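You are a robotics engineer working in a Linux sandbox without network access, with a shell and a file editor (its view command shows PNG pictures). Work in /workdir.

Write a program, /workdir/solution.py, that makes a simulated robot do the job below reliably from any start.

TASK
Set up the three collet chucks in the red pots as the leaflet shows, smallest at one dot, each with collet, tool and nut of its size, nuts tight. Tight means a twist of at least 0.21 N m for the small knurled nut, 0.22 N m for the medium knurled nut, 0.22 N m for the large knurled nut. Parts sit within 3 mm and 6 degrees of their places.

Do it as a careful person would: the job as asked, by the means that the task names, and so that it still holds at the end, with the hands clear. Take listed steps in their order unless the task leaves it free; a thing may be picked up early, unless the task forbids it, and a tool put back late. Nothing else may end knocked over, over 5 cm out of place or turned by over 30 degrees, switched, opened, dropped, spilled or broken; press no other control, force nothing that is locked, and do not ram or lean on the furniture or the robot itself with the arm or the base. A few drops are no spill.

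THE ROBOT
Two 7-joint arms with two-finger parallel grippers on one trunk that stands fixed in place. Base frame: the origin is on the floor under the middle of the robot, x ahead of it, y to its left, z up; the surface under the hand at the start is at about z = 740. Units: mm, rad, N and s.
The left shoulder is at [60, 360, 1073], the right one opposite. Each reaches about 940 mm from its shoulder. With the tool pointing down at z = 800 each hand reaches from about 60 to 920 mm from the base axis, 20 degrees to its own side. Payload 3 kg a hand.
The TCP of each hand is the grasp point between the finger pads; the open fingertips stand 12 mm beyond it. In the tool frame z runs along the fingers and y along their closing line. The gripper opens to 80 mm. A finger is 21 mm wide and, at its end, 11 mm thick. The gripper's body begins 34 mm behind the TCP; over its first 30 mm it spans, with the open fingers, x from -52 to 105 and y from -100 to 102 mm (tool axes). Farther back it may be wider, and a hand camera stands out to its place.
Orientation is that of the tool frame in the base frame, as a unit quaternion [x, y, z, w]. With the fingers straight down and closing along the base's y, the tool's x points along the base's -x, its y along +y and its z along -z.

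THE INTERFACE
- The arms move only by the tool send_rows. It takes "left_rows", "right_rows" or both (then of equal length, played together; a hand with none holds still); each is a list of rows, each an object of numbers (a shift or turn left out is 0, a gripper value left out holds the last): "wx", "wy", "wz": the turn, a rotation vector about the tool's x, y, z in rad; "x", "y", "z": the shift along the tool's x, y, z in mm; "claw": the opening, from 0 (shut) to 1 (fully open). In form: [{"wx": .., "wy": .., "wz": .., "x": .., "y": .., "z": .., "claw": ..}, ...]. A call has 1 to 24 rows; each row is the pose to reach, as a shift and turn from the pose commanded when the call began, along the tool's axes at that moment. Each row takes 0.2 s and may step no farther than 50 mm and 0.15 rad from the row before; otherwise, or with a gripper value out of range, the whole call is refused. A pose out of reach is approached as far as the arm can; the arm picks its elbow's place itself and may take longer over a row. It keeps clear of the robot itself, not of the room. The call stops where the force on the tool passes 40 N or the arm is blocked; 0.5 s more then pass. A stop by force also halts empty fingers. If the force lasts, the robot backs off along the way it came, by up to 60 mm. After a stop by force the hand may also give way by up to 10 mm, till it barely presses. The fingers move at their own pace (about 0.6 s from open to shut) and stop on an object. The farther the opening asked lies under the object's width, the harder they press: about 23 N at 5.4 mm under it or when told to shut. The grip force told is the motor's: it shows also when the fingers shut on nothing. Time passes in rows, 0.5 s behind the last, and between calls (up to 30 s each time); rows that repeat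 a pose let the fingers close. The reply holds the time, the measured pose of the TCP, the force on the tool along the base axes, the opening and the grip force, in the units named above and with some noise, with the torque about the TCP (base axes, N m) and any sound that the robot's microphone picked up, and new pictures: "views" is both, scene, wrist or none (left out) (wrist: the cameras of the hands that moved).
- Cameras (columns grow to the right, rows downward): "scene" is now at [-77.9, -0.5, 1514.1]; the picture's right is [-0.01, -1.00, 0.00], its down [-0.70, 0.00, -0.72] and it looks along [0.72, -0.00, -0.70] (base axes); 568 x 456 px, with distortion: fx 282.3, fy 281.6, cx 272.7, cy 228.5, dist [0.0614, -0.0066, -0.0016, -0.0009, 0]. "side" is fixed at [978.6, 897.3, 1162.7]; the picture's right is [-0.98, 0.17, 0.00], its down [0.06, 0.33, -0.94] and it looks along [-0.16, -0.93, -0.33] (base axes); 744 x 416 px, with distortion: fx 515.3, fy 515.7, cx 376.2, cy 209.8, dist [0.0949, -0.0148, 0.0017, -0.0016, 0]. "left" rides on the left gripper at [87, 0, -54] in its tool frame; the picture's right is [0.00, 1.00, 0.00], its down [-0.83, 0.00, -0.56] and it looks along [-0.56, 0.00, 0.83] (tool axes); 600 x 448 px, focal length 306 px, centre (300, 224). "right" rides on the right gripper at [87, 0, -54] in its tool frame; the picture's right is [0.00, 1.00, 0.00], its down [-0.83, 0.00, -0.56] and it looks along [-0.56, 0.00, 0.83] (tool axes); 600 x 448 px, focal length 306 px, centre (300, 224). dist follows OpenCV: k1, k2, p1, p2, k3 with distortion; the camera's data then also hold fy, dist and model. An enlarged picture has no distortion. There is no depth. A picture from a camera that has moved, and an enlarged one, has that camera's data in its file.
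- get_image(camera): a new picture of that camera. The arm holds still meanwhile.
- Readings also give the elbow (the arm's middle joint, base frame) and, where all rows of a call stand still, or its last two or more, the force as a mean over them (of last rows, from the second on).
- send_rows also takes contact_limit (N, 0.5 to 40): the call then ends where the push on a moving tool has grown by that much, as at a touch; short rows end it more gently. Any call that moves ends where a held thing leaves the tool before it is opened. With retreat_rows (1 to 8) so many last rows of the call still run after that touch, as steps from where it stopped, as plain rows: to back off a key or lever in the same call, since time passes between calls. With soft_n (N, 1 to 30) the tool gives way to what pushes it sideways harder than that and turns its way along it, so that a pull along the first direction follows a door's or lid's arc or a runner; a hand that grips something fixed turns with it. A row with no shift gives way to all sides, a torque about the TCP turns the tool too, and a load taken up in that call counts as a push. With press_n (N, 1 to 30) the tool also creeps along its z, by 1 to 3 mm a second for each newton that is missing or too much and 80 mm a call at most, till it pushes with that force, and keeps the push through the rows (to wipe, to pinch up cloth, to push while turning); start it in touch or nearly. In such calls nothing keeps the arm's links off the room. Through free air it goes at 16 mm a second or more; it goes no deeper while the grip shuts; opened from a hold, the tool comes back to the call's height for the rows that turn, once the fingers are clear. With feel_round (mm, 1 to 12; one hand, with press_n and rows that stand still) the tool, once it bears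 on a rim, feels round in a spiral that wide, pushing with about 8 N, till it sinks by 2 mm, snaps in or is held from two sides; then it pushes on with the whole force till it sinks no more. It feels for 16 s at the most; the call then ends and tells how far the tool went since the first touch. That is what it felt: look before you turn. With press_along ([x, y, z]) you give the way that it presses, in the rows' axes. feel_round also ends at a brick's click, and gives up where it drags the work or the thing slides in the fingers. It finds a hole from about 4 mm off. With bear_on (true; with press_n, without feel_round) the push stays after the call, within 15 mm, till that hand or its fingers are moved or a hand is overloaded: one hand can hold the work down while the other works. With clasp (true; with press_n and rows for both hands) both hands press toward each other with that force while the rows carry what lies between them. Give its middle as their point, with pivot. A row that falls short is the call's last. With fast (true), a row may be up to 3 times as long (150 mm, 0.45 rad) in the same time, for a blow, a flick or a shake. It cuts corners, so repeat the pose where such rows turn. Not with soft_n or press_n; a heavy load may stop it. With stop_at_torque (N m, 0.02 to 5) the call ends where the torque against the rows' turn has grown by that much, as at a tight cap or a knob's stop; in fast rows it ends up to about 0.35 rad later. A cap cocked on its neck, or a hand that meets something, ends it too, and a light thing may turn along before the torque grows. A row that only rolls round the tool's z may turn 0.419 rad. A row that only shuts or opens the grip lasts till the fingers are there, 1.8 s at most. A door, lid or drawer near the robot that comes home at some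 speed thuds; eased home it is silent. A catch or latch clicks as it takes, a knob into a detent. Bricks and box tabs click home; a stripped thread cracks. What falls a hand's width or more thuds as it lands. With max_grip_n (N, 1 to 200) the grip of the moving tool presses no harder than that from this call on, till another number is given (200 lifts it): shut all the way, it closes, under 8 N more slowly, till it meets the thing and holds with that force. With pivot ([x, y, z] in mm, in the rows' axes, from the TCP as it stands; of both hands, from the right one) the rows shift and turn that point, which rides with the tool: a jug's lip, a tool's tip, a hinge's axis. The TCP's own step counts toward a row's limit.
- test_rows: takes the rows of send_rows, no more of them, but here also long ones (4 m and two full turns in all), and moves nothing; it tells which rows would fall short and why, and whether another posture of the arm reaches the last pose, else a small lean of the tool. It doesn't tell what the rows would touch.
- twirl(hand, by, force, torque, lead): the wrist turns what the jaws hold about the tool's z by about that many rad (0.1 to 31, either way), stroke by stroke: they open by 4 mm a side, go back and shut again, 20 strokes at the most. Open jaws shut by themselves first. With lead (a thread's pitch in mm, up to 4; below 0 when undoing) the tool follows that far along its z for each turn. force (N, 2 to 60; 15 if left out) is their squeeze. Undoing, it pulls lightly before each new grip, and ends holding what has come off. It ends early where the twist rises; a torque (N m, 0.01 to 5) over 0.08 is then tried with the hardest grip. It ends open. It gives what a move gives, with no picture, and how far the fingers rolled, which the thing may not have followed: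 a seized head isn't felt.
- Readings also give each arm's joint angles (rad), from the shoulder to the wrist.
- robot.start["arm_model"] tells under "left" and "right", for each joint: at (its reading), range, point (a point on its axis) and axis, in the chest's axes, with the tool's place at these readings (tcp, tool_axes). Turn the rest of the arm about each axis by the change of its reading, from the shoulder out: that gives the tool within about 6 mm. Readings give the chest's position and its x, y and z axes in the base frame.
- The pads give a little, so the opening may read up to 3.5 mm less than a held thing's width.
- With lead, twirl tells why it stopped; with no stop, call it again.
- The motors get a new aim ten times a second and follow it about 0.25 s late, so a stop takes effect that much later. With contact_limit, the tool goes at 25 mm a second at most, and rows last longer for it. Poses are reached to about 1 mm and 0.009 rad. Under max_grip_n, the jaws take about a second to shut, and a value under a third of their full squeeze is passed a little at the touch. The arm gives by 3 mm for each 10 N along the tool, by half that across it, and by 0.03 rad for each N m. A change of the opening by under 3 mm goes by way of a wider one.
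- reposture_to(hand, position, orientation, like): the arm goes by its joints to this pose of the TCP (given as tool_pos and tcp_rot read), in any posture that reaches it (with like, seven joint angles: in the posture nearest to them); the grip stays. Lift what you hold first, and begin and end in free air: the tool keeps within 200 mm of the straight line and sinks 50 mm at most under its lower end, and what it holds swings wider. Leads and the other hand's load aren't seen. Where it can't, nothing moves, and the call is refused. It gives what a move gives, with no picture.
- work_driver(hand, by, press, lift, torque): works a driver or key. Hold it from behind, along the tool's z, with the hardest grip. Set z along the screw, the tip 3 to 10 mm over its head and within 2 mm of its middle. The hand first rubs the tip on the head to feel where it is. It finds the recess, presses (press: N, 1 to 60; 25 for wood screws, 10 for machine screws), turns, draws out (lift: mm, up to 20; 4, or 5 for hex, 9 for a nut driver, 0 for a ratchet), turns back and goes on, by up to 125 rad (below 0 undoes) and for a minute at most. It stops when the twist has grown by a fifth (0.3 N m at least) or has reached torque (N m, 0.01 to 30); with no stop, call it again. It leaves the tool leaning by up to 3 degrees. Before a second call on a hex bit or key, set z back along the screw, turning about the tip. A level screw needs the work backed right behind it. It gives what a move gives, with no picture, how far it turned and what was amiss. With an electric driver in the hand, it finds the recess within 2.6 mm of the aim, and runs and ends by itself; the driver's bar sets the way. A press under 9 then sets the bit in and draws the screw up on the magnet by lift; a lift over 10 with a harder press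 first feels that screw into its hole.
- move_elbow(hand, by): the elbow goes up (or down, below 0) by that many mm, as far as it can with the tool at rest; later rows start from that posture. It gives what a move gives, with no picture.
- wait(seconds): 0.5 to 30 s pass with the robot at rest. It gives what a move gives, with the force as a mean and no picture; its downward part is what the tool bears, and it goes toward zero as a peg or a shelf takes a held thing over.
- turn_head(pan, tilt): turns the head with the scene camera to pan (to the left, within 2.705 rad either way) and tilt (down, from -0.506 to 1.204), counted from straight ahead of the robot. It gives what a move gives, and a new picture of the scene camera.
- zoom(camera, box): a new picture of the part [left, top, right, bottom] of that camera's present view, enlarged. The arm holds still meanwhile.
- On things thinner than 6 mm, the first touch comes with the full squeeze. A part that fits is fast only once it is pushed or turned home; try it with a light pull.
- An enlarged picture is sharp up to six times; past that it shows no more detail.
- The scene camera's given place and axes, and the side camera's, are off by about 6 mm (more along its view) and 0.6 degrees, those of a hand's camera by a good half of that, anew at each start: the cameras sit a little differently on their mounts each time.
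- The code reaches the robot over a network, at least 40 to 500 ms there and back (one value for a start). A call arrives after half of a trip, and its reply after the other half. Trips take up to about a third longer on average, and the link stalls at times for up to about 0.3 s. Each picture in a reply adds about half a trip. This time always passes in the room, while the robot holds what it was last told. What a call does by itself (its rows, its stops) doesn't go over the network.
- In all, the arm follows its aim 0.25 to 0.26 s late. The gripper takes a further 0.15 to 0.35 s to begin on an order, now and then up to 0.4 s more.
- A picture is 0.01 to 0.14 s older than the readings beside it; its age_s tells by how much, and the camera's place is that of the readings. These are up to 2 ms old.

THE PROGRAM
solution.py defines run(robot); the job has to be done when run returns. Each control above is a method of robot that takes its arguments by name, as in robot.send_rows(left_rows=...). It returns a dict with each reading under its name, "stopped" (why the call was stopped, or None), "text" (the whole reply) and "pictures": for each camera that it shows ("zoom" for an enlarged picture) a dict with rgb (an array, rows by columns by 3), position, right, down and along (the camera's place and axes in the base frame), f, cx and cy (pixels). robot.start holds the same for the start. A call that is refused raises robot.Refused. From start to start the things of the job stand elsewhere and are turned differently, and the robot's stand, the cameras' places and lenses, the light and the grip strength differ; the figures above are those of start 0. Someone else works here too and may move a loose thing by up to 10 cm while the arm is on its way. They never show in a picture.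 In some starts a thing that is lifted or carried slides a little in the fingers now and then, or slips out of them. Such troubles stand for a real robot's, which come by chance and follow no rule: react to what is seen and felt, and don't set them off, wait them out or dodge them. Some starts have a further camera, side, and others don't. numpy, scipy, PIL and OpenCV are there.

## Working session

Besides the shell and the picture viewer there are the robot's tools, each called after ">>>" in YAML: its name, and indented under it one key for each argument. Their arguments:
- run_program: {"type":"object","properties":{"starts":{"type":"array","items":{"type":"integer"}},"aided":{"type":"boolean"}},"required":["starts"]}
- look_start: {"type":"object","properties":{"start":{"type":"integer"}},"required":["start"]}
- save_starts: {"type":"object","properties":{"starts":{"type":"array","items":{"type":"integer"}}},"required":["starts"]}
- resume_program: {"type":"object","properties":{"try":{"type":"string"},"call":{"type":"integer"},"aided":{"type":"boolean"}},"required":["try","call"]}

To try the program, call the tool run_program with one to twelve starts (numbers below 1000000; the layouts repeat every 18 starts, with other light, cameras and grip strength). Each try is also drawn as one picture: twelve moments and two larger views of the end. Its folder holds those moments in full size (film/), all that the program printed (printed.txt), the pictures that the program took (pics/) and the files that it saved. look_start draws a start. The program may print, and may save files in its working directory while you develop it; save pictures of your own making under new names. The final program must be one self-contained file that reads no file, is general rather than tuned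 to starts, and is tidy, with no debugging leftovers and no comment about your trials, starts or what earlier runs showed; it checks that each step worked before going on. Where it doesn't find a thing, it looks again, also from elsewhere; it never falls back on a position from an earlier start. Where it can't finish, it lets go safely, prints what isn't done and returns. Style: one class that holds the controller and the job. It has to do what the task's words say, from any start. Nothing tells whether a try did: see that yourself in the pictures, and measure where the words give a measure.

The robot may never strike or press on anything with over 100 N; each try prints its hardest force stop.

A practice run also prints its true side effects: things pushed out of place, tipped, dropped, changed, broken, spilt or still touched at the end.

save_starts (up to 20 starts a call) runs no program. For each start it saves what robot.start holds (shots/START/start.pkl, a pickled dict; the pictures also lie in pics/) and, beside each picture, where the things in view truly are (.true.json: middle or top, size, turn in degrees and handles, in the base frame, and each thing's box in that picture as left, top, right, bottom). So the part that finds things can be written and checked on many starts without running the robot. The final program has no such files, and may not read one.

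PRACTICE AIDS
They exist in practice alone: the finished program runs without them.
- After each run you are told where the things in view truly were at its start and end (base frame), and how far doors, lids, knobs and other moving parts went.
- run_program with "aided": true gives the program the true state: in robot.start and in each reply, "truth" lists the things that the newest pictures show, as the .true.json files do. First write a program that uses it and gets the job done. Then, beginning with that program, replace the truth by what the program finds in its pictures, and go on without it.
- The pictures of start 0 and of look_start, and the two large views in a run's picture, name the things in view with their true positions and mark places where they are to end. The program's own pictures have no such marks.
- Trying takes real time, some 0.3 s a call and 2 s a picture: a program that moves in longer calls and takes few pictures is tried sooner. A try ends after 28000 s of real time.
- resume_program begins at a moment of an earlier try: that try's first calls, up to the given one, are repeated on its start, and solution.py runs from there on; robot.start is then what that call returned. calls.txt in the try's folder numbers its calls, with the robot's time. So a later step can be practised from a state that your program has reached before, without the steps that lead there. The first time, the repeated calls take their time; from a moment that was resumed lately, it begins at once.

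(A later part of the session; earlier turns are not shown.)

>>> run_program:
  starts: [1,3,13]
  aided: true

```text
start 1: the program ran to its end; ended at 91 s after 57 calls; force stops 0; side effects: none; picture: runs/011_start1/film.png
truly, at the start (base frame, mm): small collet chuck middle [598.0, 212.0, 791.0], turned -50.0 degrees; small gold collet middle [591.0, -215.0, 754.0], turned -178.0 degrees; black twist drill middle [760.0, -286.0, 778.0], turned -90.0 degrees; medium collet chuck middle [790.0, 105.0, 791.0], turned -112.0 degrees; medium gold collet middle [790.0, -407.0, 756.0], turned -130.0 degrees; silver edge finder middle [760.0, -174.0, 780.0], turned -50.0 degrees; large collet chuck middle [518.0, 15.0, 791.0], turned 88.0 degrees; large gold collet middle [511.0, -97.0, 757.0], turned 169.0 degrees; grey spot drill middle [760.0, -230.0, 781.0], turned -10.0 degrees; small knurled nut middle [540.0, -313.0, 751.0], turned 72.0 degrees; medium knurled nut middle [505.0, -152.0, 751.0], turned -60.0 degrees; large knurled nut middle [530.0, -231.0, 751.0], turned -63.0 degrees
truly, at the end (base frame, mm): small collet chuck middle [598.0, 212.0, 791.0], turned -50.0 degrees; small gold collet middle [591.0, -215.0, 754.0], turned -178.0 degrees; black twist drill middle [760.0, -286.0, 778.0], turned -90.0 degrees; medium collet chuck middle [790.0, 105.0, 791.0], turned -112.0 degrees; medium gold collet middle [790.0, -407.0, 756.0], turned -130.0 degrees; silver edge finder middle [760.0, -174.0, 780.0], turned -50.0 degrees; large collet chuck middle [518.0, 15.0, 791.0], turned 88.0 degrees; large gold collet middle [511.0, -97.0, 757.0], turned 169.0 degrees; grey spot drill middle [760.0, -230.0, 781.0], turned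 -10.0 degrees; small knurled nut middle [540.0, -313.0, 751.0], turned 72.0 degrees; medium knurled nut middle [505.0, -152.0, 751.0], turned -60.0 degrees; large knurled nut middle [530.0, -231.0, 751.0], turned -63.0 degrees
 4 (row 3: the arm would meet the other arm; short by 217.0 mm and 0.244 rad; no clear posture reaches the last pose
[52 83s] TEST left hand would fall short: row 3, 4 (row 3: the arm would meet the other arm; short by 142.0 mm and 0.192 rad; no clear posture reaches the last pose
[53 83s] TEST left hand would fall short: row 3, 4 (row 3: the arm would meet the other arm; short by 226.0 mm and 0.367 rad; no clear posture reaches the last pose
[54 83s] TEST left hand would fall short: row 3, 4 (row 3: the arm would meet the other arm; short by 112.0 mm and 0.192 rad; no clear posture reaches the last pose
Giving up: no place to look from
Not done: small chuck, medium chuck, large chuck, small collet, medium collet, large collet, small tool, medium tool, large tool, small nut, medium nut, large nut
                                                                                                                                                                                                                                                                                                                                                                                                                                                                                                                                                                                                                                                                                                                                                                                                                                                                                                                                                                                                                                                                                                                                                                                                                                                                                                                                                                                                                    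                                                                                                                                        
END 57 90.5 ['small chuck', 'medium chuck', 'large chuck', 'small collet', 'medium collet', 'large collet', 'small tool', 'medium tool', 'large tool', 'small nut', 'medium nut', 'large nut']

start 3: the program ran to its end; ended at 99 s after 54 calls; force stops 0; side effects: none; picture: runs/011_start3/film.png
truly, at the start (base frame, mm): small collet chuck middle [749.0, 29.0, 791.0], turned -92.0 degrees; small gold collet middle [632.0, -239.0, 754.0], turned -29.0 degrees; black twist drill middle [710.0, -336.0, 778.0], turned -90.0 degrees; medium collet chuck middle [801.0, 163.0, 791.0], turned 19.0 degrees; medium gold collet middle [658.0, -335.0, 756.0], turned -157.0 degrees; silver edge finder middle [710.0, -224.0, 780.0], turned -50.0 degrees; large collet chuck middle [576.0, 151.0, 791.0], turned 87.0 degrees; large gold collet middle [719.0, -142.0, 757.0], turned 166.0 degrees; grey spot drill middle [710.0, -280.0, 781.0], turned -10.0 degrees; small knurled nut middle [518.0, -388.0, 751.0], turned -79.0 degrees; medium knurled nut middle [485.0, -61.0, 751.0], turned 178.0 degrees; large knurled nut middle [532.0, -313.0, 751.0], turned -70.0 degrees; leaflet middle [984.0, 31.0, 873.0], turned -94.0 degrees
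truly, at the end (base frame, mm): small collet chuck middle [749.0, 29.0, 791.0], turned -92.0 degrees; small gold collet middle [632.0, -239.0, 754.0], turned -29.0 degrees; black twist drill middle [710.0, -336.0, 778.0], turned -90.0 degrees; medium collet chuck middle [801.0, 163.0, 791.0], turned 19.0 degrees; medium gold collet middle [658.0, -335.0, 756.0], turned -157.0 degrees; silver edge finder middle [710.0, -224.0, 780.0], turned -50.0 degrees; large collet chuck middle [576.0, 151.0, 791.0], turned 87.0 degrees; large gold collet middle [719.0, -142.0, 757.0], turned 166.0 degrees; grey spot drill middle [710.0, -280.0, 781.0], turned -10.0 degrees; small knurled nut middle [518.0, -388.0, 751.0], turned -79.0 degrees; medium knurled nut middle [485.0, -61.0, 751.0], turned 178.0 degrees; large knurled nut middle [532.0, -313.0, 751.0], turned -70.0 degrees
 4 (row 3: the arm would meet the other arm; short by 208.0 mm and 0.227 rad; no clear posture reaches the last pose
[50 90s] TEST left hand would fall short: row 3, 4 (row 3: the arm would meet the other arm; short by 143.0 mm and 0.175 rad; no clear posture reaches the last pose
[51 90s] TEST left hand would fall short: row 3, 4 (row 3: the arm would meet the other arm; short by 131.0 mm and 0.227 rad; no clear posture reaches the last pose
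[52 90s] TEST left hand would fall short: row 3, 4 (row 3: the arm would meet the other arm; short by 221.0 mm and 0.332 rad; no clear posture reaches the last pose
Giving up: no place to look from
Not done: small chuck, medium chuck, large chuck, small collet, medium collet, large collet, small tool, medium tool, large tool, small nut, medium nut, large nut
                                                                                                                                                                                                                                                                                                                                                                                                                                                                                                                                                                                                                                                                                                                                                                                                                                                                                                                                                                                                                                                                                                                                                                                                                                                                                                                                                                                                                                                                                                                                                            
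END 54 98.4 ['small chuck', 'medium chuck', 'large chuck', 'small collet', 'medium collet', 'large collet', 'small tool', 'medium tool', 'large tool', 'small nut', 'medium nut', 'large nut']

start 13: the program ran to its end; ended at 114 s after 56 calls; force stops 0; side effects: none; picture: runs/011_start13/film.png
truly, at the start (base frame, mm): small collet chuck middle [601.0, 251.0, 791.0], turned -48.0 degrees; small gold collet middle [682.0, -206.0, 754.0], turned 26.0 degrees; black twist drill middle [760.0, -236.0, 778.0], turned -90.0 degrees; medium collet chuck middle [839.0, 274.0, 762.0], turned -110.0 degrees; medium gold collet middle [581.0, -187.0, 756.0], turned 66.0 degrees; silver edge finder middle [760.0, -124.0, 780.0], turned -50.0 degrees; large collet chuck middle [522.0, 218.0, 791.0], turned 54.0 degrees; large gold collet middle [731.0, -59.0, 757.0], turned -161.0 degrees; grey spot drill middle [760.0, -180.0, 781.0], turned -10.0 degrees; small knurled nut middle [600.0, -305.0, 751.0], turned 109.0 degrees; medium knurled nut middle [575.0, -131.0, 751.0], turned 159.0 degrees; large knurled nut middle [514.0, -199.0, 751.0], turned -112.0 degrees
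truly, at the end (base frame, mm): small collet chuck middle [601.0, 251.0, 791.0], turned -48.0 degrees; small gold collet middle [682.0, -206.0, 754.0], turned 26.0 degrees; black twist drill middle [760.0, -236.0, 778.0], turned -90.0 degrees; medium collet chuck middle [839.0, 274.0, 762.0], turned -110.0 degrees; medium gold collet middle [581.0, -187.0, 756.0], turned 66.0 degrees; silver edge finder middle [760.0, -124.0, 780.0], turned -50.0 degrees; large collet chuck middle [522.0, 218.0, 791.0], turned 54.0 degrees; large gold collet middle [731.0, -59.0, 757.0], turned -161.0 degrees; grey spot drill middle [760.0, -180.0, 781.0], turned -10.0 degrees; small knurled nut middle [600.0, -305.0, 751.0], turned 109.0 degrees; medium knurled nut middle [575.0, -131.0, 751.0], turned 159.0 degrees; large knurled nut middle [514.0, -199.0, 751.0], turned -112.0 degrees
row 3: the arm would meet the other arm; short by 204.0 mm and 0.244 rad; no clear posture reaches the last pose
[51 101s] TEST left hand would fall short: row 3, 4 (row 3: the arm would meet the other arm; short by 145.0 mm and 0.209 rad; no clear posture reaches the last pose
[52 101s] TEST left hand would fall short: row 3, 4 (row 3: the arm would meet the other arm; short by 217.0 mm and 0.367 rad; no clear posture reaches the last pose
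[53 101s] TEST left hand would fall short: row 3, 4 (row 3: the arm would meet the other arm; short by 134.0 mm and 0.262 rad; no clear posture reaches the last pose
Giving up: no place to look from
Not done: small chuck, medium chuck, large chuck, small collet, medium collet, large collet, small tool, medium tool, large tool, small nut, medium nut, large nut
                                                                                                                                                                                                                                                                                                                                                                                                                                                                                                                                                                                                                                                                                                                                                                                                                                                                                                                                                                                                                                                                                                                                                                                                                                                                                                                                                                                                                                                                                                                                                            
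END 56 113.6 ['small chuck', 'medium chuck', 'large chuck', 'small collet', 'medium collet', 'large collet', 'small tool', 'medium tool', 'large tool', 'small nut', 'medium nut', 'large nut']
```

```bash
cd /workdir && ls && wc -l src/*
```

```text
build.sh
dev
pics
runs
shots
sol.py
solution.py
src
start0
tmp
  170 src/a_head.py
   24 src/b_init.py
  317 src/c_see.py
  230 src/d_parts.py
  173 src/e_move.py
  115 src/f_plan.py
  219 src/g_job.py
   60 src/z_debug.py
 1308 total
```

```bash
cd /workdir && cat src/a_head.py src/b_init.py
```

```text
"""Sets up three collet chucks in the red pots: chucks, collets, tools, then nuts, tightened.

The hand cameras survey the table and are calibrated against each other and the pots. Every part
is a solid of revolution whose outline is fitted to the edges in the pictures. Grasps and paths
are chosen on a height map of what was found. Each part is handled until it is seen in its seat.
Units are mm, rad, N and s; heights in the constants count from the table.
"""
import itertools
from types import SimpleNamespace as Record

import cv2
import numpy as np
from scipy.optimize import least_squares
from scipy.spatial.transform import Rotation

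HANDS = {'left': 1, 'right': -1}
UP, RISE = np.array([0., 0., 1.]), np.array([0., 0., 1., 0., 0.])
SIZES = ('small', 'medium', 'large')
KINDS = ('chuck', 'collet', 'tool', 'nut')

# The height map and the colour votes share this grid over the work area.
CELL, CORNER, GRID = 2., np.array([150., -760.]), (760, 530)

# Fixtures.
POT_PITCH, POT_TOP, POT_RADIUS, POT_BORE, KEY_OFFSET, KEY_HEIGHT = 90., 61., 27., 16.4, 21.5, 7.
PLATE = (270., 85., 8.)
LEAFLET_WIDTH, LEAFLET_DEPTH, LEAFLET_HEIGHT, LEAFLET_SLOPE = 420., 193., 265., np.radians(65)
RACKS = {'chuck': Record(foot=(250., 100., 5.), block=(250., 70., 58.), floor=9., pitch=85.),
         'collet': Record(foot=(190., 38., 5.), block=(160., 38., 12.), floor=5., pitch=56.),
         'tool': Record(foot=(190., 36., 5.), block=(160., 35., 30.), floor=5., pitch=56.)}

# Parts, by size.
NOSE_RADIUS, FLANGE_RADIUS, FLANGE, CHUCK_LENGTH = (11., 12.5, 16.), 23., (50.4, 66.4), 102.4
SLOT_HALF_WIDTH, SLOT_FLOOR = 8., 16.3
COLLET_RADIUS, COLLET_FOOT, COLLET_LENGTH = (8.5, 10.5, 13.), (6.15, 7.65, 9.9), (27.5, 31.5, 34.)
TOOL_RADIUS, TOOL_LENGTH = (4., 5., 6.), (66., 70., 72.)
NUT_RADIUS, NUT_LENGTH, NUT_TRAVEL, THREAD_PITCH = (14., 17., 21.), 22.5, 6., 1.5
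SEAT_TOP = {'chuck': 116.4, 'collet': 126., 'tool': 164., 'nut': 136.}
TWIST = .33
# How far above its seat a part may be let go, and how deep it goes in from the first possible touch.
EARLY = {'chuck': 1., 'collet': 5., 'tool': 5., 'nut': 1.}
ENTRY = {'chuck': lambda size: 47., 'collet': lambda size: COLLET_LENGTH[size] - 9.6,
         'tool': lambda size: TOOL_LENGTH[size] - 38., 'nut': lambda size: 50.5}
MOVE_COST = 3.

# The share of an outline that must lie on edges for a part to count as seen, and as plainly standing.
SEEN = {'chuck': .2, 'collet': .2, 'tool': .2, 'nut': .2}
PLAIN = {'chuck': .36, 'collet': .4, 'tool': .36, 'nut': .4}

# The robot.
CAMERA_AT, CAMERA_PITCH, CAMERA_FOCAL = np.array([87., 0., -54.]), np.radians(34.1), 305.8
PICTURE = np.array([600, 448])
PAD_HALF, PAD_AHEAD = 8.75, 3.25
FINGER = (((-9, 9), (0, 13), (-6, 12)), ((-10.5, 10.5), (3, 20), (-15, -6)), ((-10.5, 10.5), (8, 27), (-34, -15)))
BODY = (((-22, 22), (-102, 102), (-44, -34)), ((-31, 31), (-102, 102), (-108, -44)),
        ((-52, -30), (-18, 18), (-82, -42)), ((76, 115), (-15, 15), (-86, -47)), ((30, 80), (-15, 15), (-100, -68)))
SHOULDER, UPPER_ARM, FOREARM, FOREARM_KINK = np.array([60., 360., 1073.]), 326.6, 392.8, .21
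WRIST_BACK, WRIST_ASIDE, ARM_RADIUS = 207., 88., 56.
ROLL_RANGE = (-3.648, 2.077)
# Room to keep beside and under the fingers, the hand's body and the arm.
CLOSE, ROOMY, WIDE = ((2, .8), (6, 2), (12, 8)), ((6, .8), (14, 6), (24, 20)), ((14, 15), (24, 15), (30, 20))
YAWS = np.radians(np.arange(0, 360, 15))
SURVEY = ((330, 380, -.3, 9), (350, 80, .1, 9), (560, 170, 1.1, 22), (600, 430, -1.57, 0),
          (740, 60, -2.6, 22), (800, 330, -2.9, 19))
SURVEY_HEIGHT, PARK = 1130., np.array([350., 520., 1080.])


def unit(v):
    return v / np.maximum(np.linalg.norm(v, axis=-1, keepdims=True), 1e-9)


def wrap(angle, period=2 * np.pi):
    return (angle + period / 2) % period - period / 2


def turn(vector):
    return Rotation.from_rotvec(vector).as_matrix()


def heading(azimuth):
    return np.stack([np.cos(azimuth), np.sin(azimuth), np.zeros_like(azimuth)], -1)


def tilted(tilt, azimuth):
    """The axis that is tipped from the vertical by tilt toward azimuth."""
    return heading(azimuth) * np.sin(tilt) + UP * np.cos(tilt)


def attitude(yaw, lean):
    """Tool axes: closing line level, fingers leaning toward heading(yaw + pi), camera above them."""
    yaw, lean = np.broadcast_arrays(np.asarray(yaw, float), np.asarray(lean, float))
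    ahead, c, s = heading(yaw), np.cos(lean)[..., None], np.sin(lean)[..., None]
    return np.stack([UP * s - ahead * c, heading(yaw + np.pi / 2), -ahead * s - UP * c], -1)


def solid(section, outer):
    """A solid of revolution from its (radius, height) section; the first outer corners are outside."""
    section = np.array(section, float)
    rings, limbs = [], []
    for i, (r, z) in enumerate(section):
        before, after = unit(section[i] - section[i - 1]), unit(section[(i + 1) % len(section)] - section[i])
        if r > 1 and before @ after < .93:
            count = int(np.clip(2.5 * r, 16, 48))
            rings += [(r, z, a, 2 * np.pi * r / count) for a in np.arange(count) * 2 * np.pi / count]
    for (r0, z0), (r1, z1) in zip(section[:outer], section[1:outer]):
        count = int((z1 - z0) / 2.5)
        limbs += [(r0 + (r1 - r0) * t, z0 + (z1 - z0) * t, (r1 - r0) / (z1 - z0), side, (z1 - z0) / count)
                  for t in (np.arange(count) + .5) / max(count, 1) for side in (-1, 1)]
    radius, length = section.max(0)
    filled = np.zeros((int(length * 4) + 9, int(radius * 8) + 17), np.uint8)
    for side in (-1, 1):
        cv2.fillPoly(filled, [np.round(section * (4 * side, 4) + (filled.shape[1] // 2, 4)).astype(np.int32)], 1)
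    inside = cv2.erode(filled, np.ones((3, 3), np.uint8))[:, filled.shape[1] // 2:] > 0
    hull = np.vstack([(0, 0), section[:outer], (0, length)])
    cloud = [(r * np.cos(a), r * np.sin(a), z) for p, q in zip(hull, hull[1:])
             for r, z in np.linspace(p, q, int(np.linalg.norm(q - p) / 1.4) + 2)
             for a in np.linspace(0, 2 * np.pi, int(4.5 * r) + 2)]
    return Record(rings=np.array(rings), limbs=np.array(limbs).reshape(-1, 5), inside=inside,
                  skin=section[:outer], cloud=np.array(cloud), radius=radius, length=length)


def box(x, y, z, step):
    """Points on the faces of a box."""
    grid = np.stack(np.meshgrid(*[np.linspace(a, b, int(np.ceil(abs(b - a) / step)) + 1) for a, b in (x, y, z)]), -1)
    points = grid.reshape(-1, 3)
    return points[((points == points.min(0)) | (points == points.max(0))).any(1)]


def placed(points, pose):
    """Points of a solid's own frame, in the frame that its pose is given in."""
    first = unit(np.cross(pose.axis, (.36, .48, .8)))
    return pose.foot + points @ np.stack([first, np.cross(pose.axis, first), pose.axis])


def shape_of(kind, size):
    nose, collet, tool = NOSE_RADIUS[size], COLLET_RADIUS[size], TOOL_RADIUS[size]
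    if kind == 'chuck':
        (low, high), top, r = FLANGE, CHUCK_LENGTH, FLANGE_RADIUS
        return solid([(0, 0), (8.8, 0), (15.9, 48.4), (15.9, low), (r, low), (r, high), (nose, high),
                      (nose, top - .8), (nose - .8, top), (collet, top), (collet - 3, top - 22), (0, top - 22)], 9)
    if kind == 'collet':
        top = COLLET_LENGTH[size]
        return solid([(tool + .2, 0), (COLLET_FOOT[size], 0), (collet, top - 10), (collet, top - 1.7),
                      (collet - 1.7, top), (tool + 1, top), (tool + .2, top - .8)], 5)
    if kind == 'tool':
        top = TOOL_LENGTH[size]
        tip = ([(tool, top - 2.4)], [(tool, top - 10), (2, top - 10), (2, top)], [(tool, top - 6)])[size]
        return solid([(0, 0), (tool, 0), *tip, (0, top)], 3 + len(tip))
    r, top = NUT_RADIUS[size], NUT_LENGTH
    return solid([(nose, 0), (r - 1, 0), (r, 1), (r, top - 2), (r - 2, top), (tool + 1.5, top),
                  (tool + 1, top - .5), (tool + 1, top - 4), (nose, top - 4)], 5)


def grips_of(kind, size):
    """Where a part can be held: height of the pads' middle, width, and least and most slant of the hand in degrees."""
    if kind == 'chuck':
        return (85., 2 * NOSE_RADIUS[size], 0, 90), (np.mean(FLANGE), 2 * FLANGE_RADIUS, 50, 130)
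    if kind == 'collet':
        length, width = COLLET_LENGTH[size], 2 * COLLET_RADIUS[size]
        return (length - 1.5, width, 0, 100), (length - 7, width, 0, 180)
    if kind == 'tool':
        length, width = TOOL_LENGTH[size], 2 * TOOL_RADIUS[size]
        return (length - 18, width, 0, 120), (length / 2, width, 50, 130)
    return (NUT_LENGTH - .8, 2 * NUT_RADIUS[size], 0, 50), (NUT_LENGTH / 2, 2 * NUT_RADIUS[size], 0, 180)


class Trouble(Exception):
    """A step did not go as planned."""


class Fitter:
    """The controller and the job."""

    def __init__(self, robot):
        self.robot = robot
        self.state = dict(robot.start)
        self.mount, self.mount_weight = {hand: np.zeros(6) for hand in HANDS}, None
        self.table, self.pots, self.row, self.holes = 740., None, 0., {}
        self.bench = self.leaflet = self.first_survey = None
        self.ground = np.zeros(GRID, np.float32)
        self.heights = self.layers = self.widened = None
        self.parts = {(kind, size): Record(kind=kind, size=size, name=f'{SIZES[size]} {kind}', pose=None, done=False,
                                           shape=shape_of(kind, size), grips=grips_of(kind, size), shots=[], tries=0)
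                      for kind in KINDS for size in range(3)}
        self.spots, self.carrying = [], None
        self.pot_shape = solid([(0, 0), (POT_RADIUS, 0), (POT_RADIUS, POT_TOP - PLATE[2]),
                                (POT_BORE, POT_TOP - PLATE[2]), (9, 3), (0, 3)], 3)
        self.finger = np.vstack([box(*extent, 4.) for extent in FINGER])
        collar = [np.c_[radius * heading(YAWS)[:, :2], np.full(len(YAWS), -back)]
                  for radius in (45, 68, 90) for back in (108, 140)]
        self.body = np.vstack([box(*extent, 10.) for extent in BODY] + collar)
        self.bowl = ARM_RADIUS * np.vstack([-UP, *(tilted(tilt, YAWS[::step]) for tilt, step in ((2.5, 4), (2, 2), (1.57, 2)))])
        self.chart()
```

```bash
cd /workdir && cat src/c_see.py
```

```text
    # ---------------------------------------------------------------- pictures and outlines

    def view(self, hand, picture, gap=80., shrink=1.):
        """A picture with its camera, its field of edge directions and the pixels clear of the fingers."""
        rgb = np.ascontiguousarray(picture['rgb'])
        small = cv2.resize(rgb, None, fx=1 / shrink, fy=1 / shrink, interpolation=cv2.INTER_AREA)
        axes = Rotation.from_matrix(np.stack([picture[k] for k in ('right', 'down', 'along')], 1)).as_matrix()
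        view = Record(hand=hand, picture=picture, gap=gap, rgb=small, told_axes=axes, f=picture['f'] / shrink,
                      told_eye=np.array(picture['position'], float),
                      centre=np.array([picture['cx'], picture['cy']]) / shrink - .5)
        x, y = np.meshgrid(*[(np.arange(n) - c) / view.f for n, c in zip(small.shape[1::-1], view.centre)])
        view.clear = ((y < .26) | (abs(x) < gap / 235 - .012)).astype(np.float32)
        smooth = cv2.GaussianBlur(small.astype(np.float32), (0, 0), .7)
        gx, gy = (cv2.Sobel(smooth, -1, *d, scale=.125) for d in ((1, 0), (0, 1)))
        a, b = (gx * gx - gy * gy).mean(2), 2 * (gx * gy).mean(2)
        strength = np.hypot(a, b)
        faint = 6 * np.median(strength) + (.025 * cv2.blur(smooth.mean(2), (5, 5))) ** 2 + .5
        scale = view.clear / (cv2.dilate(strength, np.ones((5, 5), np.uint8)) + faint)
        view.edges = np.dstack([a * scale, b * scale, view.clear]).astype(np.float32)
        self.remount([view], self.mount)
        return view

    def remount(self, views, mount):
        """Corrects the told camera poses by the shift and turn of each hand's camera on its mount."""
        self.mount = mount
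        for view in views:
            view.eye = view.told_eye + view.told_axes @ mount[view.hand][:3]
            view.axes = view.told_axes @ turn(mount[view.hand][3:])

    @staticmethod
    def project(view, points):
        local = (points - view.eye) @ view.axes
        return view.centre + view.f * local[..., :2] / np.maximum(local[..., 2:], 1.)

    @staticmethod
    def sample(image, pixels):
        return cv2.remap(image, np.ascontiguousarray(pixels, np.float32), None, cv2.INTER_LINEAR)

    @staticmethod
    def unhidden(shape, points, eye):
        """Which points on the solid the eye sees, all in the solid's own frame."""
        probes = points[:, None] + unit(eye - points)[:, None] * np.geomspace(.8, shape.length, 16)[:, None]
        rows = np.clip(probes[..., 2] * 4 + 4.5, 0, shape.inside.shape[0] - 1).astype(int)
        columns = np.minimum(np.hypot(probes[..., 0], probes[..., 1]) * 4 + .5, shape.inside.shape[1] - 1)
        return ~shape.inside[rows, columns.astype(int)].any(1)

    def outline(self, view, shape, pose):
        """The visible rims and limbs of a solid: points, and tangents as long as the share of each."""
        sight = view.eye - pose.foot
        rise = sight @ pose.axis
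        toward = unit(sight - rise * pose.axis + 1e-6)
        frame, away = np.stack([toward, np.cross(pose.axis, toward), pose.axis]), sight @ toward
        r, z, angle, share = shape.rings.T
        c, s = np.cos(angle), np.sin(angle)
        points, tangents = [np.c_[r * c, r * s, z]], [np.c_[-s, c, 0 * c] * share[:, None]]
        r, z, slope, side, share = shape.limbs.T
        c = (r + (rise - z) * slope) / max(away, 1e-3)
        s, exists = side * np.sqrt(np.maximum(1 - c * c, 0)), abs(c) < 1
        points = np.vstack(points + [np.c_[r * c, r * s, z][exists]])
        tangents = np.vstack(tangents + [(np.c_[slope * c, slope * s, 1 + 0 * c] * share[:, None])[exists]])
        seen = self.unhidden(shape, points, np.array([away, 0, rise]))
        points, tangents = pose.foot + points[seen] @ frame, tangents[seen] @ frame
        seen = self.in_sight(points, view.eye)
        return points[seen], tangents[seen]

    def in_sight(self, points, eye):
        """Which points are not hidden from an eye by the things on the height map."""
        probes = points[..., None, :] + unit(eye - points)[..., None, :] * np.geomspace(2, 120, 10)[:, None]
        return (probes[..., 2] > self.table + self.heights[self.cells(probes)] - 1).all(-1)

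    def trace(self, view, points, tangents):
        """Pixels, normals and lengths (in mm across the line of sight) of a drawn outline."""
        pixels = self.project(view, points)
        along = self.project(view, points + .1 * tangents) - pixels
        sight = unit(points - view.eye)
        return pixels, unit(along)[:, ::-1] * (1, -1), np.linalg.norm(np.cross(tangents, sight), axis=1)

    def support(self, views, draw, shifts=np.zeros((1, 3))):
        """For each shift of an outline: the length of it that lies on edges, and the length in view."""
        found, total = np.zeros(len(shifts)), np.full(len(shifts), 1e-6)
        for view in views:
            points, tangents = draw(view)
            if len(points):
                pixels, normal, length = self.trace(view, points, tangents)
                middle = points.mean(0)
                moved = self.project(view, middle + shifts) - self.project(view, middle)
                field = self.sample(view.edges, pixels + moved[:, None])
                doubled = np.c_[normal[:, 0] ** 2 - normal[:, 1] ** 2, 2 * normal[:, 0] * normal[:, 1]]
                found += field[..., 0] @ (doubled[:, 0] * length) + field[..., 1] @ (doubled[:, 1] * length)
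                total += field[..., 2] @ length
        return found, total

    def misfits(self, view, points, tangents, reach):
        """Distances in pixels to the nearest edges, their change per mm of motion, and their weights."""
        pixels, normal, length = self.trace(view, points, tangents)
        steps = np.arange(-np.ceil(2 * reach + 1), np.ceil(2 * reach + 1) + 1)
        field = self.sample(view.edges, pixels[:, None] + steps[:, None] * normal[:, None])
        nx, ny = normal[:, :1], normal[:, 1:]
        response = field[..., 0] * (nx * nx - ny * ny) + field[..., 1] * 2 * nx * ny
        before, at, after = response[:, :-2], response[:, 1:-1], response[:, 2:]
        offset = steps[1:-1] + (after - before) / np.maximum(2 * (2 * at - before - after), 1e-6)
        merit = np.where((at > before) & (at >= after) & (at > .15), at / (1 + (offset / reach) ** 2) ** 2, 0)
        best = np.arange(len(points)), merit.argmax(1)
        depth = (points - view.eye) @ view.axes[:, 2]
        slant = ((pixels - view.centre) * normal).sum(1) / view.f
        gradient = (np.c_[normal, -slant] @ view.axes.T) * (view.f / depth)[:, None]
        return np.where(merit[best] > 0, offset[best], 0), gradient, merit[best] * length

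    def polish(self, views, shape, pose, freedom, reaches=(2., 1.4, 1., .8)):
        """Draws a pose onto the edges; freedom's rows are the shifts and turns allowed, at their likely size."""
        start, amount = pose, np.zeros(len(freedom))
        pivot = start.foot + start.axis * shape.length * .7
        for reach in np.repeat(reaches, 2):
            matrix, vector = np.eye(len(freedom)), -amount
            for view in views:
                points, tangents = self.outline(view, shape, pose)
                if len(points):
                    offset, gradient, weight = self.misfits(view, points, tangents, reach)
                    jacobian = np.c_[gradient, np.cross(points - pivot, gradient)] @ freedom.T
                    matrix += jacobian.T @ (jacobian * weight[:, None])
                    vector += jacobian.T @ (offset * weight)
            amount = amount + np.linalg.solve(matrix, vector)
            twist = amount @ freedom
            rotation = turn(twist[3:])
            pose = Record(foot=pivot + twist[:3] + rotation @ (start.foot - pivot), axis=rotation @ start.axis)
        found, total = self.support(views, lambda view: self.outline(view, shape, pose))
        pose.match, pose.merit = found[0] / total[0], (found[0] - .2 * total[0]) / len(views)
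        return pose

    # ---------------------------------------------------------------- calibration and fixtures

    def match_features(self, views):
        """Sets the camera mounts so that rays to the same spots meet, and gives those spots."""
        rays, marks = [], []
        for view in views:
            spots, described = cv2.SIFT_create(0, 3, .01, 10, 1.6, True).detectAndCompute(
                cv2.cvtColor(view.rgb, cv2.COLOR_RGB2GRAY), view.clear.astype(np.uint8))
            rays.append(np.c_[(np.array([s.pt for s in spots]) - view.centre) / view.f, np.ones(len(spots))])
            marks.append(np.sqrt(described / described.sum(1, keepdims=True)))
        pairs = []
        for i, j in itertools.combinations(range(len(views)), 2):
            planes = unit(np.cross(views[j].eye - views[i].eye, rays[i] @ views[i].axes.T))
            alike = (marks[i] @ marks[j].T) * (abs(planes @ views[j].axes @ rays[j].T) < .04)
            partner, (second, first) = alike.argmax(1), np.sort(alike, 1)[:, -2:].T
            sure = (alike.argmax(0)[partner] == np.arange(len(partner))) & (first > .9)
            pairs += [(i, j, *rays[i][k], *rays[j][partner[k]])
                      for k in np.flatnonzero(sure & (1 - first < .55 * (1 - second)))]
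        pairs, scale = np.array(pairs), np.repeat([1., .002], 3)
        one, other = pairs[:, :2].astype(int).T

        def meet(x):
            self.remount(views, dict(zip(HANDS, x.reshape(2, 6) * scale)))
            eyes, axes = np.array([view.eye for view in views]), np.array([view.axes for view in views])
            a, b = np.einsum('nij,nj->ni', axes[one], pairs[:, 2:5]), np.einsum('nij,nj->ni', axes[other], pairs[:, 5:])
            base, normal = eyes[other] - eyes[one], np.cross(a, b)
            s, t = ((np.cross(base, v) * normal).sum(1) / (normal ** 2).sum(1) for v in (b, a))
            return (base * unit(normal)).sum(1) * CAMERA_FOCAL / np.hypot(s, t), eyes[one] + a * s[:, None], s

        x = np.zeros(12)
        _, spots, depth = meet(x)
        keep = (depth > 60) & (abs(spots[:, 2] - self.table - 130) < 170)
        for tolerance in (2., .6, .25):
            fit = least_squares(lambda x: np.r_[meet(x)[0][keep], .03 * x], x, loss='cauchy', f_scale=tolerance)
            x = fit.x
        self.mount_weight = fit.jac.T @ fit.jac / np.outer(np.tile(scale, 2), np.tile(scale, 2))
        miss, spots, _ = meet(x)
        return spots[keep & (abs(miss) < .8)]

    def paint(self, views):
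        """Marks the colours in wide views, judged against the blue of the table."""
        for view in views:
            rgb = cv2.GaussianBlur(view.rgb.astype(np.float32), (0, 0), .7)
            r, g, b = np.moveaxis(rgb * (68, 90, 120) / np.median(rgb[rgb[..., 2] > 1.35 * rgb[..., 0]], 0), 2, 0)
            blue = (b > 1.45 * r) & (b > 1.16 * g) & (g > 1.12 * r) & (b > 45)
            red = r > 1.7 * g
            view.colour = {'blue': blue, 'other': ~blue, 'red': red & (r > 30), 'gold': (g > 1.25 * b) & ~red & (r > 35),
                           'dark': (np.maximum(r, b) < 95) & (b < 1.45 * r) & (r < 1.2 * b),
                           'white': (r > 105) & (b < 1.25 * r) & (r < 1.25 * b)}

    def vote(self, views, colour, height):
        """For each cell at a height over the table: the share of the views that show a colour there."""
        votes = np.zeros((*GRID, 2), np.float32)
        for view in views:
            lens = np.array([[view.f, 0, view.centre[0]], [0, view.f, view.centre[1]], [0, 0, 1]])
            plane = np.c_[np.eye(3)[:, :2] * CELL, np.r_[CORNER, self.table + height] - view.eye]
            votes += cv2.warpPerspective(np.dstack([view.colour[colour] * view.clear, view.clear]),
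                                         lens @ view.axes.T @ plane, GRID[::-1],
                                         flags=cv2.INTER_LINEAR | cv2.WARP_INVERSE_MAP)
        return votes[..., 0] / np.maximum(votes[..., 1], 2.5)

    @staticmethod
    def peaks(image, radius, least):
        """The places where a map, averaged over a disc, is highest; the best come first."""
        disc = cv2.getStructuringElement(cv2.MORPH_ELLIPSE, (2 * round(radius / CELL) + 1,) * 2)
        mean = cv2.GaussianBlur(cv2.filter2D(image.astype(np.float32), -1, disc / disc.sum()), (0, 0), 1)
        rows, columns = np.nonzero((mean > least) & (mean >= cv2.dilate(mean, disc)))
        order = np.argsort(-mean[rows, columns])
        return CORNER + CELL * np.c_[columns, rows][order]

    def find_pots(self, views):
        spots = self.peaks(self.vote(views, 'red', POT_TOP - 20) ** 2, POT_RADIUS, .3)[:8]
        rows = [(np.linalg.norm(a + c - 2 * b) + abs(np.linalg.norm(c - a) - 2 * POT_PITCH), a, b, c)
                for a, b, c in itertools.permutations(spots, 3)]
        error, *pots = min(rows, key=lambda row: row[0], default=(np.inf,))
        if error > 25:
            raise Trouble('the pots were not found')
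        self.pots = np.array([self.polish(views, self.pot_shape, self.pot_pose(pot), 5 * np.eye(6)[:2],
                                          (4., 2., 1.)).foot[:2] for pot in pots])
        along = np.r_[unit(self.pots[2] - self.pots[0]), 0]

        def contrast(pot, dots, side):
            marks = np.array([*self.pots[pot], self.table + PLATE[2] + 1]) + np.cross(UP, along) * 33 * side
            marks = marks + along * np.arange(-2, 3)[:, None] * 7.5
            white = sum(self.sample(view.colour['white'] * view.clear, self.project(view, marks)[None])[0]
                        for view in views)
            return white @ ((-1, -1, 1, -1, -1), (-1, 1, -1, 1, -1), (1, -1, 1, -1, 1))[dots]

        order, _ = max(itertools.product(itertools.permutations(range(3)), (-1, 1)),
                       key=lambda way: sum(contrast(pot, dots, way[1]) for dots, pot in enumerate(way[0])))
        self.pots, self.row = self.pots[list(order)], np.arctan2(along[1], along[0])

    def refine_mounts(self, views):
        """Fits the camera mounts, the pots and the table's height together to the pots' edges."""
        prior = np.concatenate([self.mount[hand] for hand in HANDS])
        self.heights = np.where(self.heights > POT_TOP + 1, self.heights, 0)
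        for reach in (3., 3., 2., 1.5, 1., 1., .8, .8):
            mounts = np.concatenate([self.mount[hand] for hand in HANDS])
            matrix, vector = np.eye(19) * 1e-3, np.zeros(19)
            matrix[:12, :12] += self.mount_weight
            vector[:12] = self.mount_weight @ (prior - mounts)
            for view, (pot, place) in itertools.product(views, enumerate(self.pots)):
                points, tangents = self.outline(view, self.pot_shape, self.pot_pose(place))
                offset, gradient, weight = self.misfits(view, points, tangents, reach)
                jacobian, first = np.zeros((len(points), 19)), 6 * list(HANDS).index(view.hand)
                jacobian[:, first:first + 6] = -np.c_[gradient @ view.axes,
                                                      np.cross(points - view.eye, gradient) @ view.axes]
                jacobian[:, [12 + 2 * pot, 13 + 2 * pot, 18]] = gradient
                matrix += jacobian.T @ (jacobian * weight[:, None])
                vector += jacobian.T @ (offset * weight)
            step = np.linalg.solve(matrix, vector)
            self.remount(views, dict(zip(HANDS, (mounts + step[:12]).reshape(2, 6))))
            self.pots, self.table = self.pots + step[12:18].reshape(3, 2), self.table + step[18]

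    def pot_pose(self, place):
        return Record(foot=np.r_[place, self.table + PLATE[2]], axis=UP)

    def find_rectangle(self, image, length, width, band, open_back=False):
        """Where a filled rectangle stands out best from a clear band round it (or round its front half)."""
        u, v, band, span = *np.round(np.array([length / 2, width / 2, band]) / CELL).astype(int), 300
        inner, outer = (u, v, 0 if open_back else v), (u + band, v + band, 0 if open_back else v + band)

        def best(yaw):
            axes = turn(UP * yaw)[:2, :2]
            origin = (self.pots[1] - CORNER) / CELL - axes @ (span, span)
            turned = cv2.warpAffine(image, np.c_[axes, origin], (2 * span, 2 * span),
                                    flags=cv2.INTER_LINEAR | cv2.WARP_INVERSE_MAP)
            sums = [cv2.boxFilter(turned, -1, (2 * a + 1, b + c + 1), anchor=(a, b), normalize=False)
                    for a, b, c in (inner, outer)]
            areas = [float((2 * a + 1) * (b + c + 1)) for a, b, c in (inner, outer)]
            _, score, _, cell = cv2.minMaxLoc(sums[0] / areas[0] - (sums[1] - sums[0]) / (areas[1] - areas[0]))
            return Record(score=score, yaw=yaw, at=CORNER + CELL * (origin + axes @ cell))

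        rough = max(map(best, np.radians(np.arange(0, 360 if open_back else 180, 4))), key=lambda r: r.score)
        return max(map(best, rough.yaw + np.radians(np.arange(-3, 3.1, .5))), key=lambda r: r.score)

    @staticmethod
    def local(place):
        """The grid's coordinates along and across something that stands at place.at, turned by place.yaw."""
        y, x = np.ogrid[:GRID[0], :GRID[1]]
        x, y = CORNER[0] + CELL * x - place.at[0], CORNER[1] + CELL * y - place.at[1]
        return x * np.cos(place.yaw) + y * np.sin(place.yaw), y * np.cos(place.yaw) - x * np.sin(place.yaw)

    def footprint(self, place, length, width):
        u, v = self.local(place)
        return (abs(u) <= length / 2) & (abs(v) <= width / 2)

    def find_fixtures(self, views):
        """The table's extent, the leaflet's stand and the racks, as a map of heights."""
        blue = cv2.morphologyEx((self.vote(views, 'blue', 0) > .6).astype(np.uint8), cv2.MORPH_OPEN, np.ones((9, 9)))
        self.bench = cv2.fillConvexPoly(np.zeros(GRID, np.uint8), cv2.convexHull(cv2.findNonZero(blue)), 1) > 0
        taken = self.vote(views, 'other', 3) ** 3
        stand = self.find_rectangle(taken, LEAFLET_WIDTH, LEAFLET_DEPTH, 16, open_back=True)
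        if heading(stand.yaw + np.pi / 2)[:2] @ (stand.at - self.pots[1]) < 0:
            stand.yaw += np.pi
        depth = self.local(stand)[1] + LEAFLET_DEPTH / 2
        self.leaflet = self.footprint(stand, LEAFLET_WIDTH + 4, LEAFLET_DEPTH + 4)
        self.ground = np.float32(self.leaflet * np.clip((depth + 4) * np.tan(LEAFLET_SLOPE), 1, LEAFLET_HEIGHT))
        plate = self.footprint(Record(at=self.pots.mean(0), yaw=self.row), *PLATE[:2])
        self.ground[plate] = PLATE[2]
        taken[self.leaflet | plate | ~self.bench] = 0
        places = []
        for rack in RACKS.values():
            places.append(self.find_rectangle(taken, *rack.foot[:2], 8))
            taken[self.footprint(places[-1], *rack.foot[:2])] = 0
        self.scores = [stand] + places
        if min(place.score for place in places + [stand]) < .4:
            raise Trouble('the racks and the leaflet were not all found')

        def top_edges(rack, place):
            along, across = heading(place.yaw), heading(place.yaw + np.pi / 2)
            points = [np.r_[place.at, self.table + rack.block[2]] + along * u + across * side * rack.block[1] / 2
                      for u in np.linspace(-.45, .45, 20) * rack.block[0] for side in (-1, 1)]
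            found, total = self.support(views, lambda view: (np.array(points), np.tile(along, (40, 1))),
                                        across * np.arange(-2, 2.1, .5)[:, None])
            return (found / total).max()

        places = max((places, [places[0], places[2], places[1]]),
                     key=lambda way: sum(map(top_edges, RACKS.values(), way)))
        for (kind, rack), place in zip(RACKS.items(), places):
            self.holes[kind] = place.at + heading(place.yaw)[:2] * rack.pitch * np.array([[-1], [0], [1]])
            for length, width, height in (rack.foot, rack.block):
                self.ground[self.footprint(place, length, width)] = height
        for place in self.pots:
            u, v = self.local(Record(at=place, yaw=self.row))
            self.ground[np.hypot(u, v) <= POT_RADIUS] = POT_TOP
            self.ground[(abs(u) < 8) & (abs(abs(v) - KEY_OFFSET) < 4.5)] = POT_TOP + KEY_HEIGHT
```

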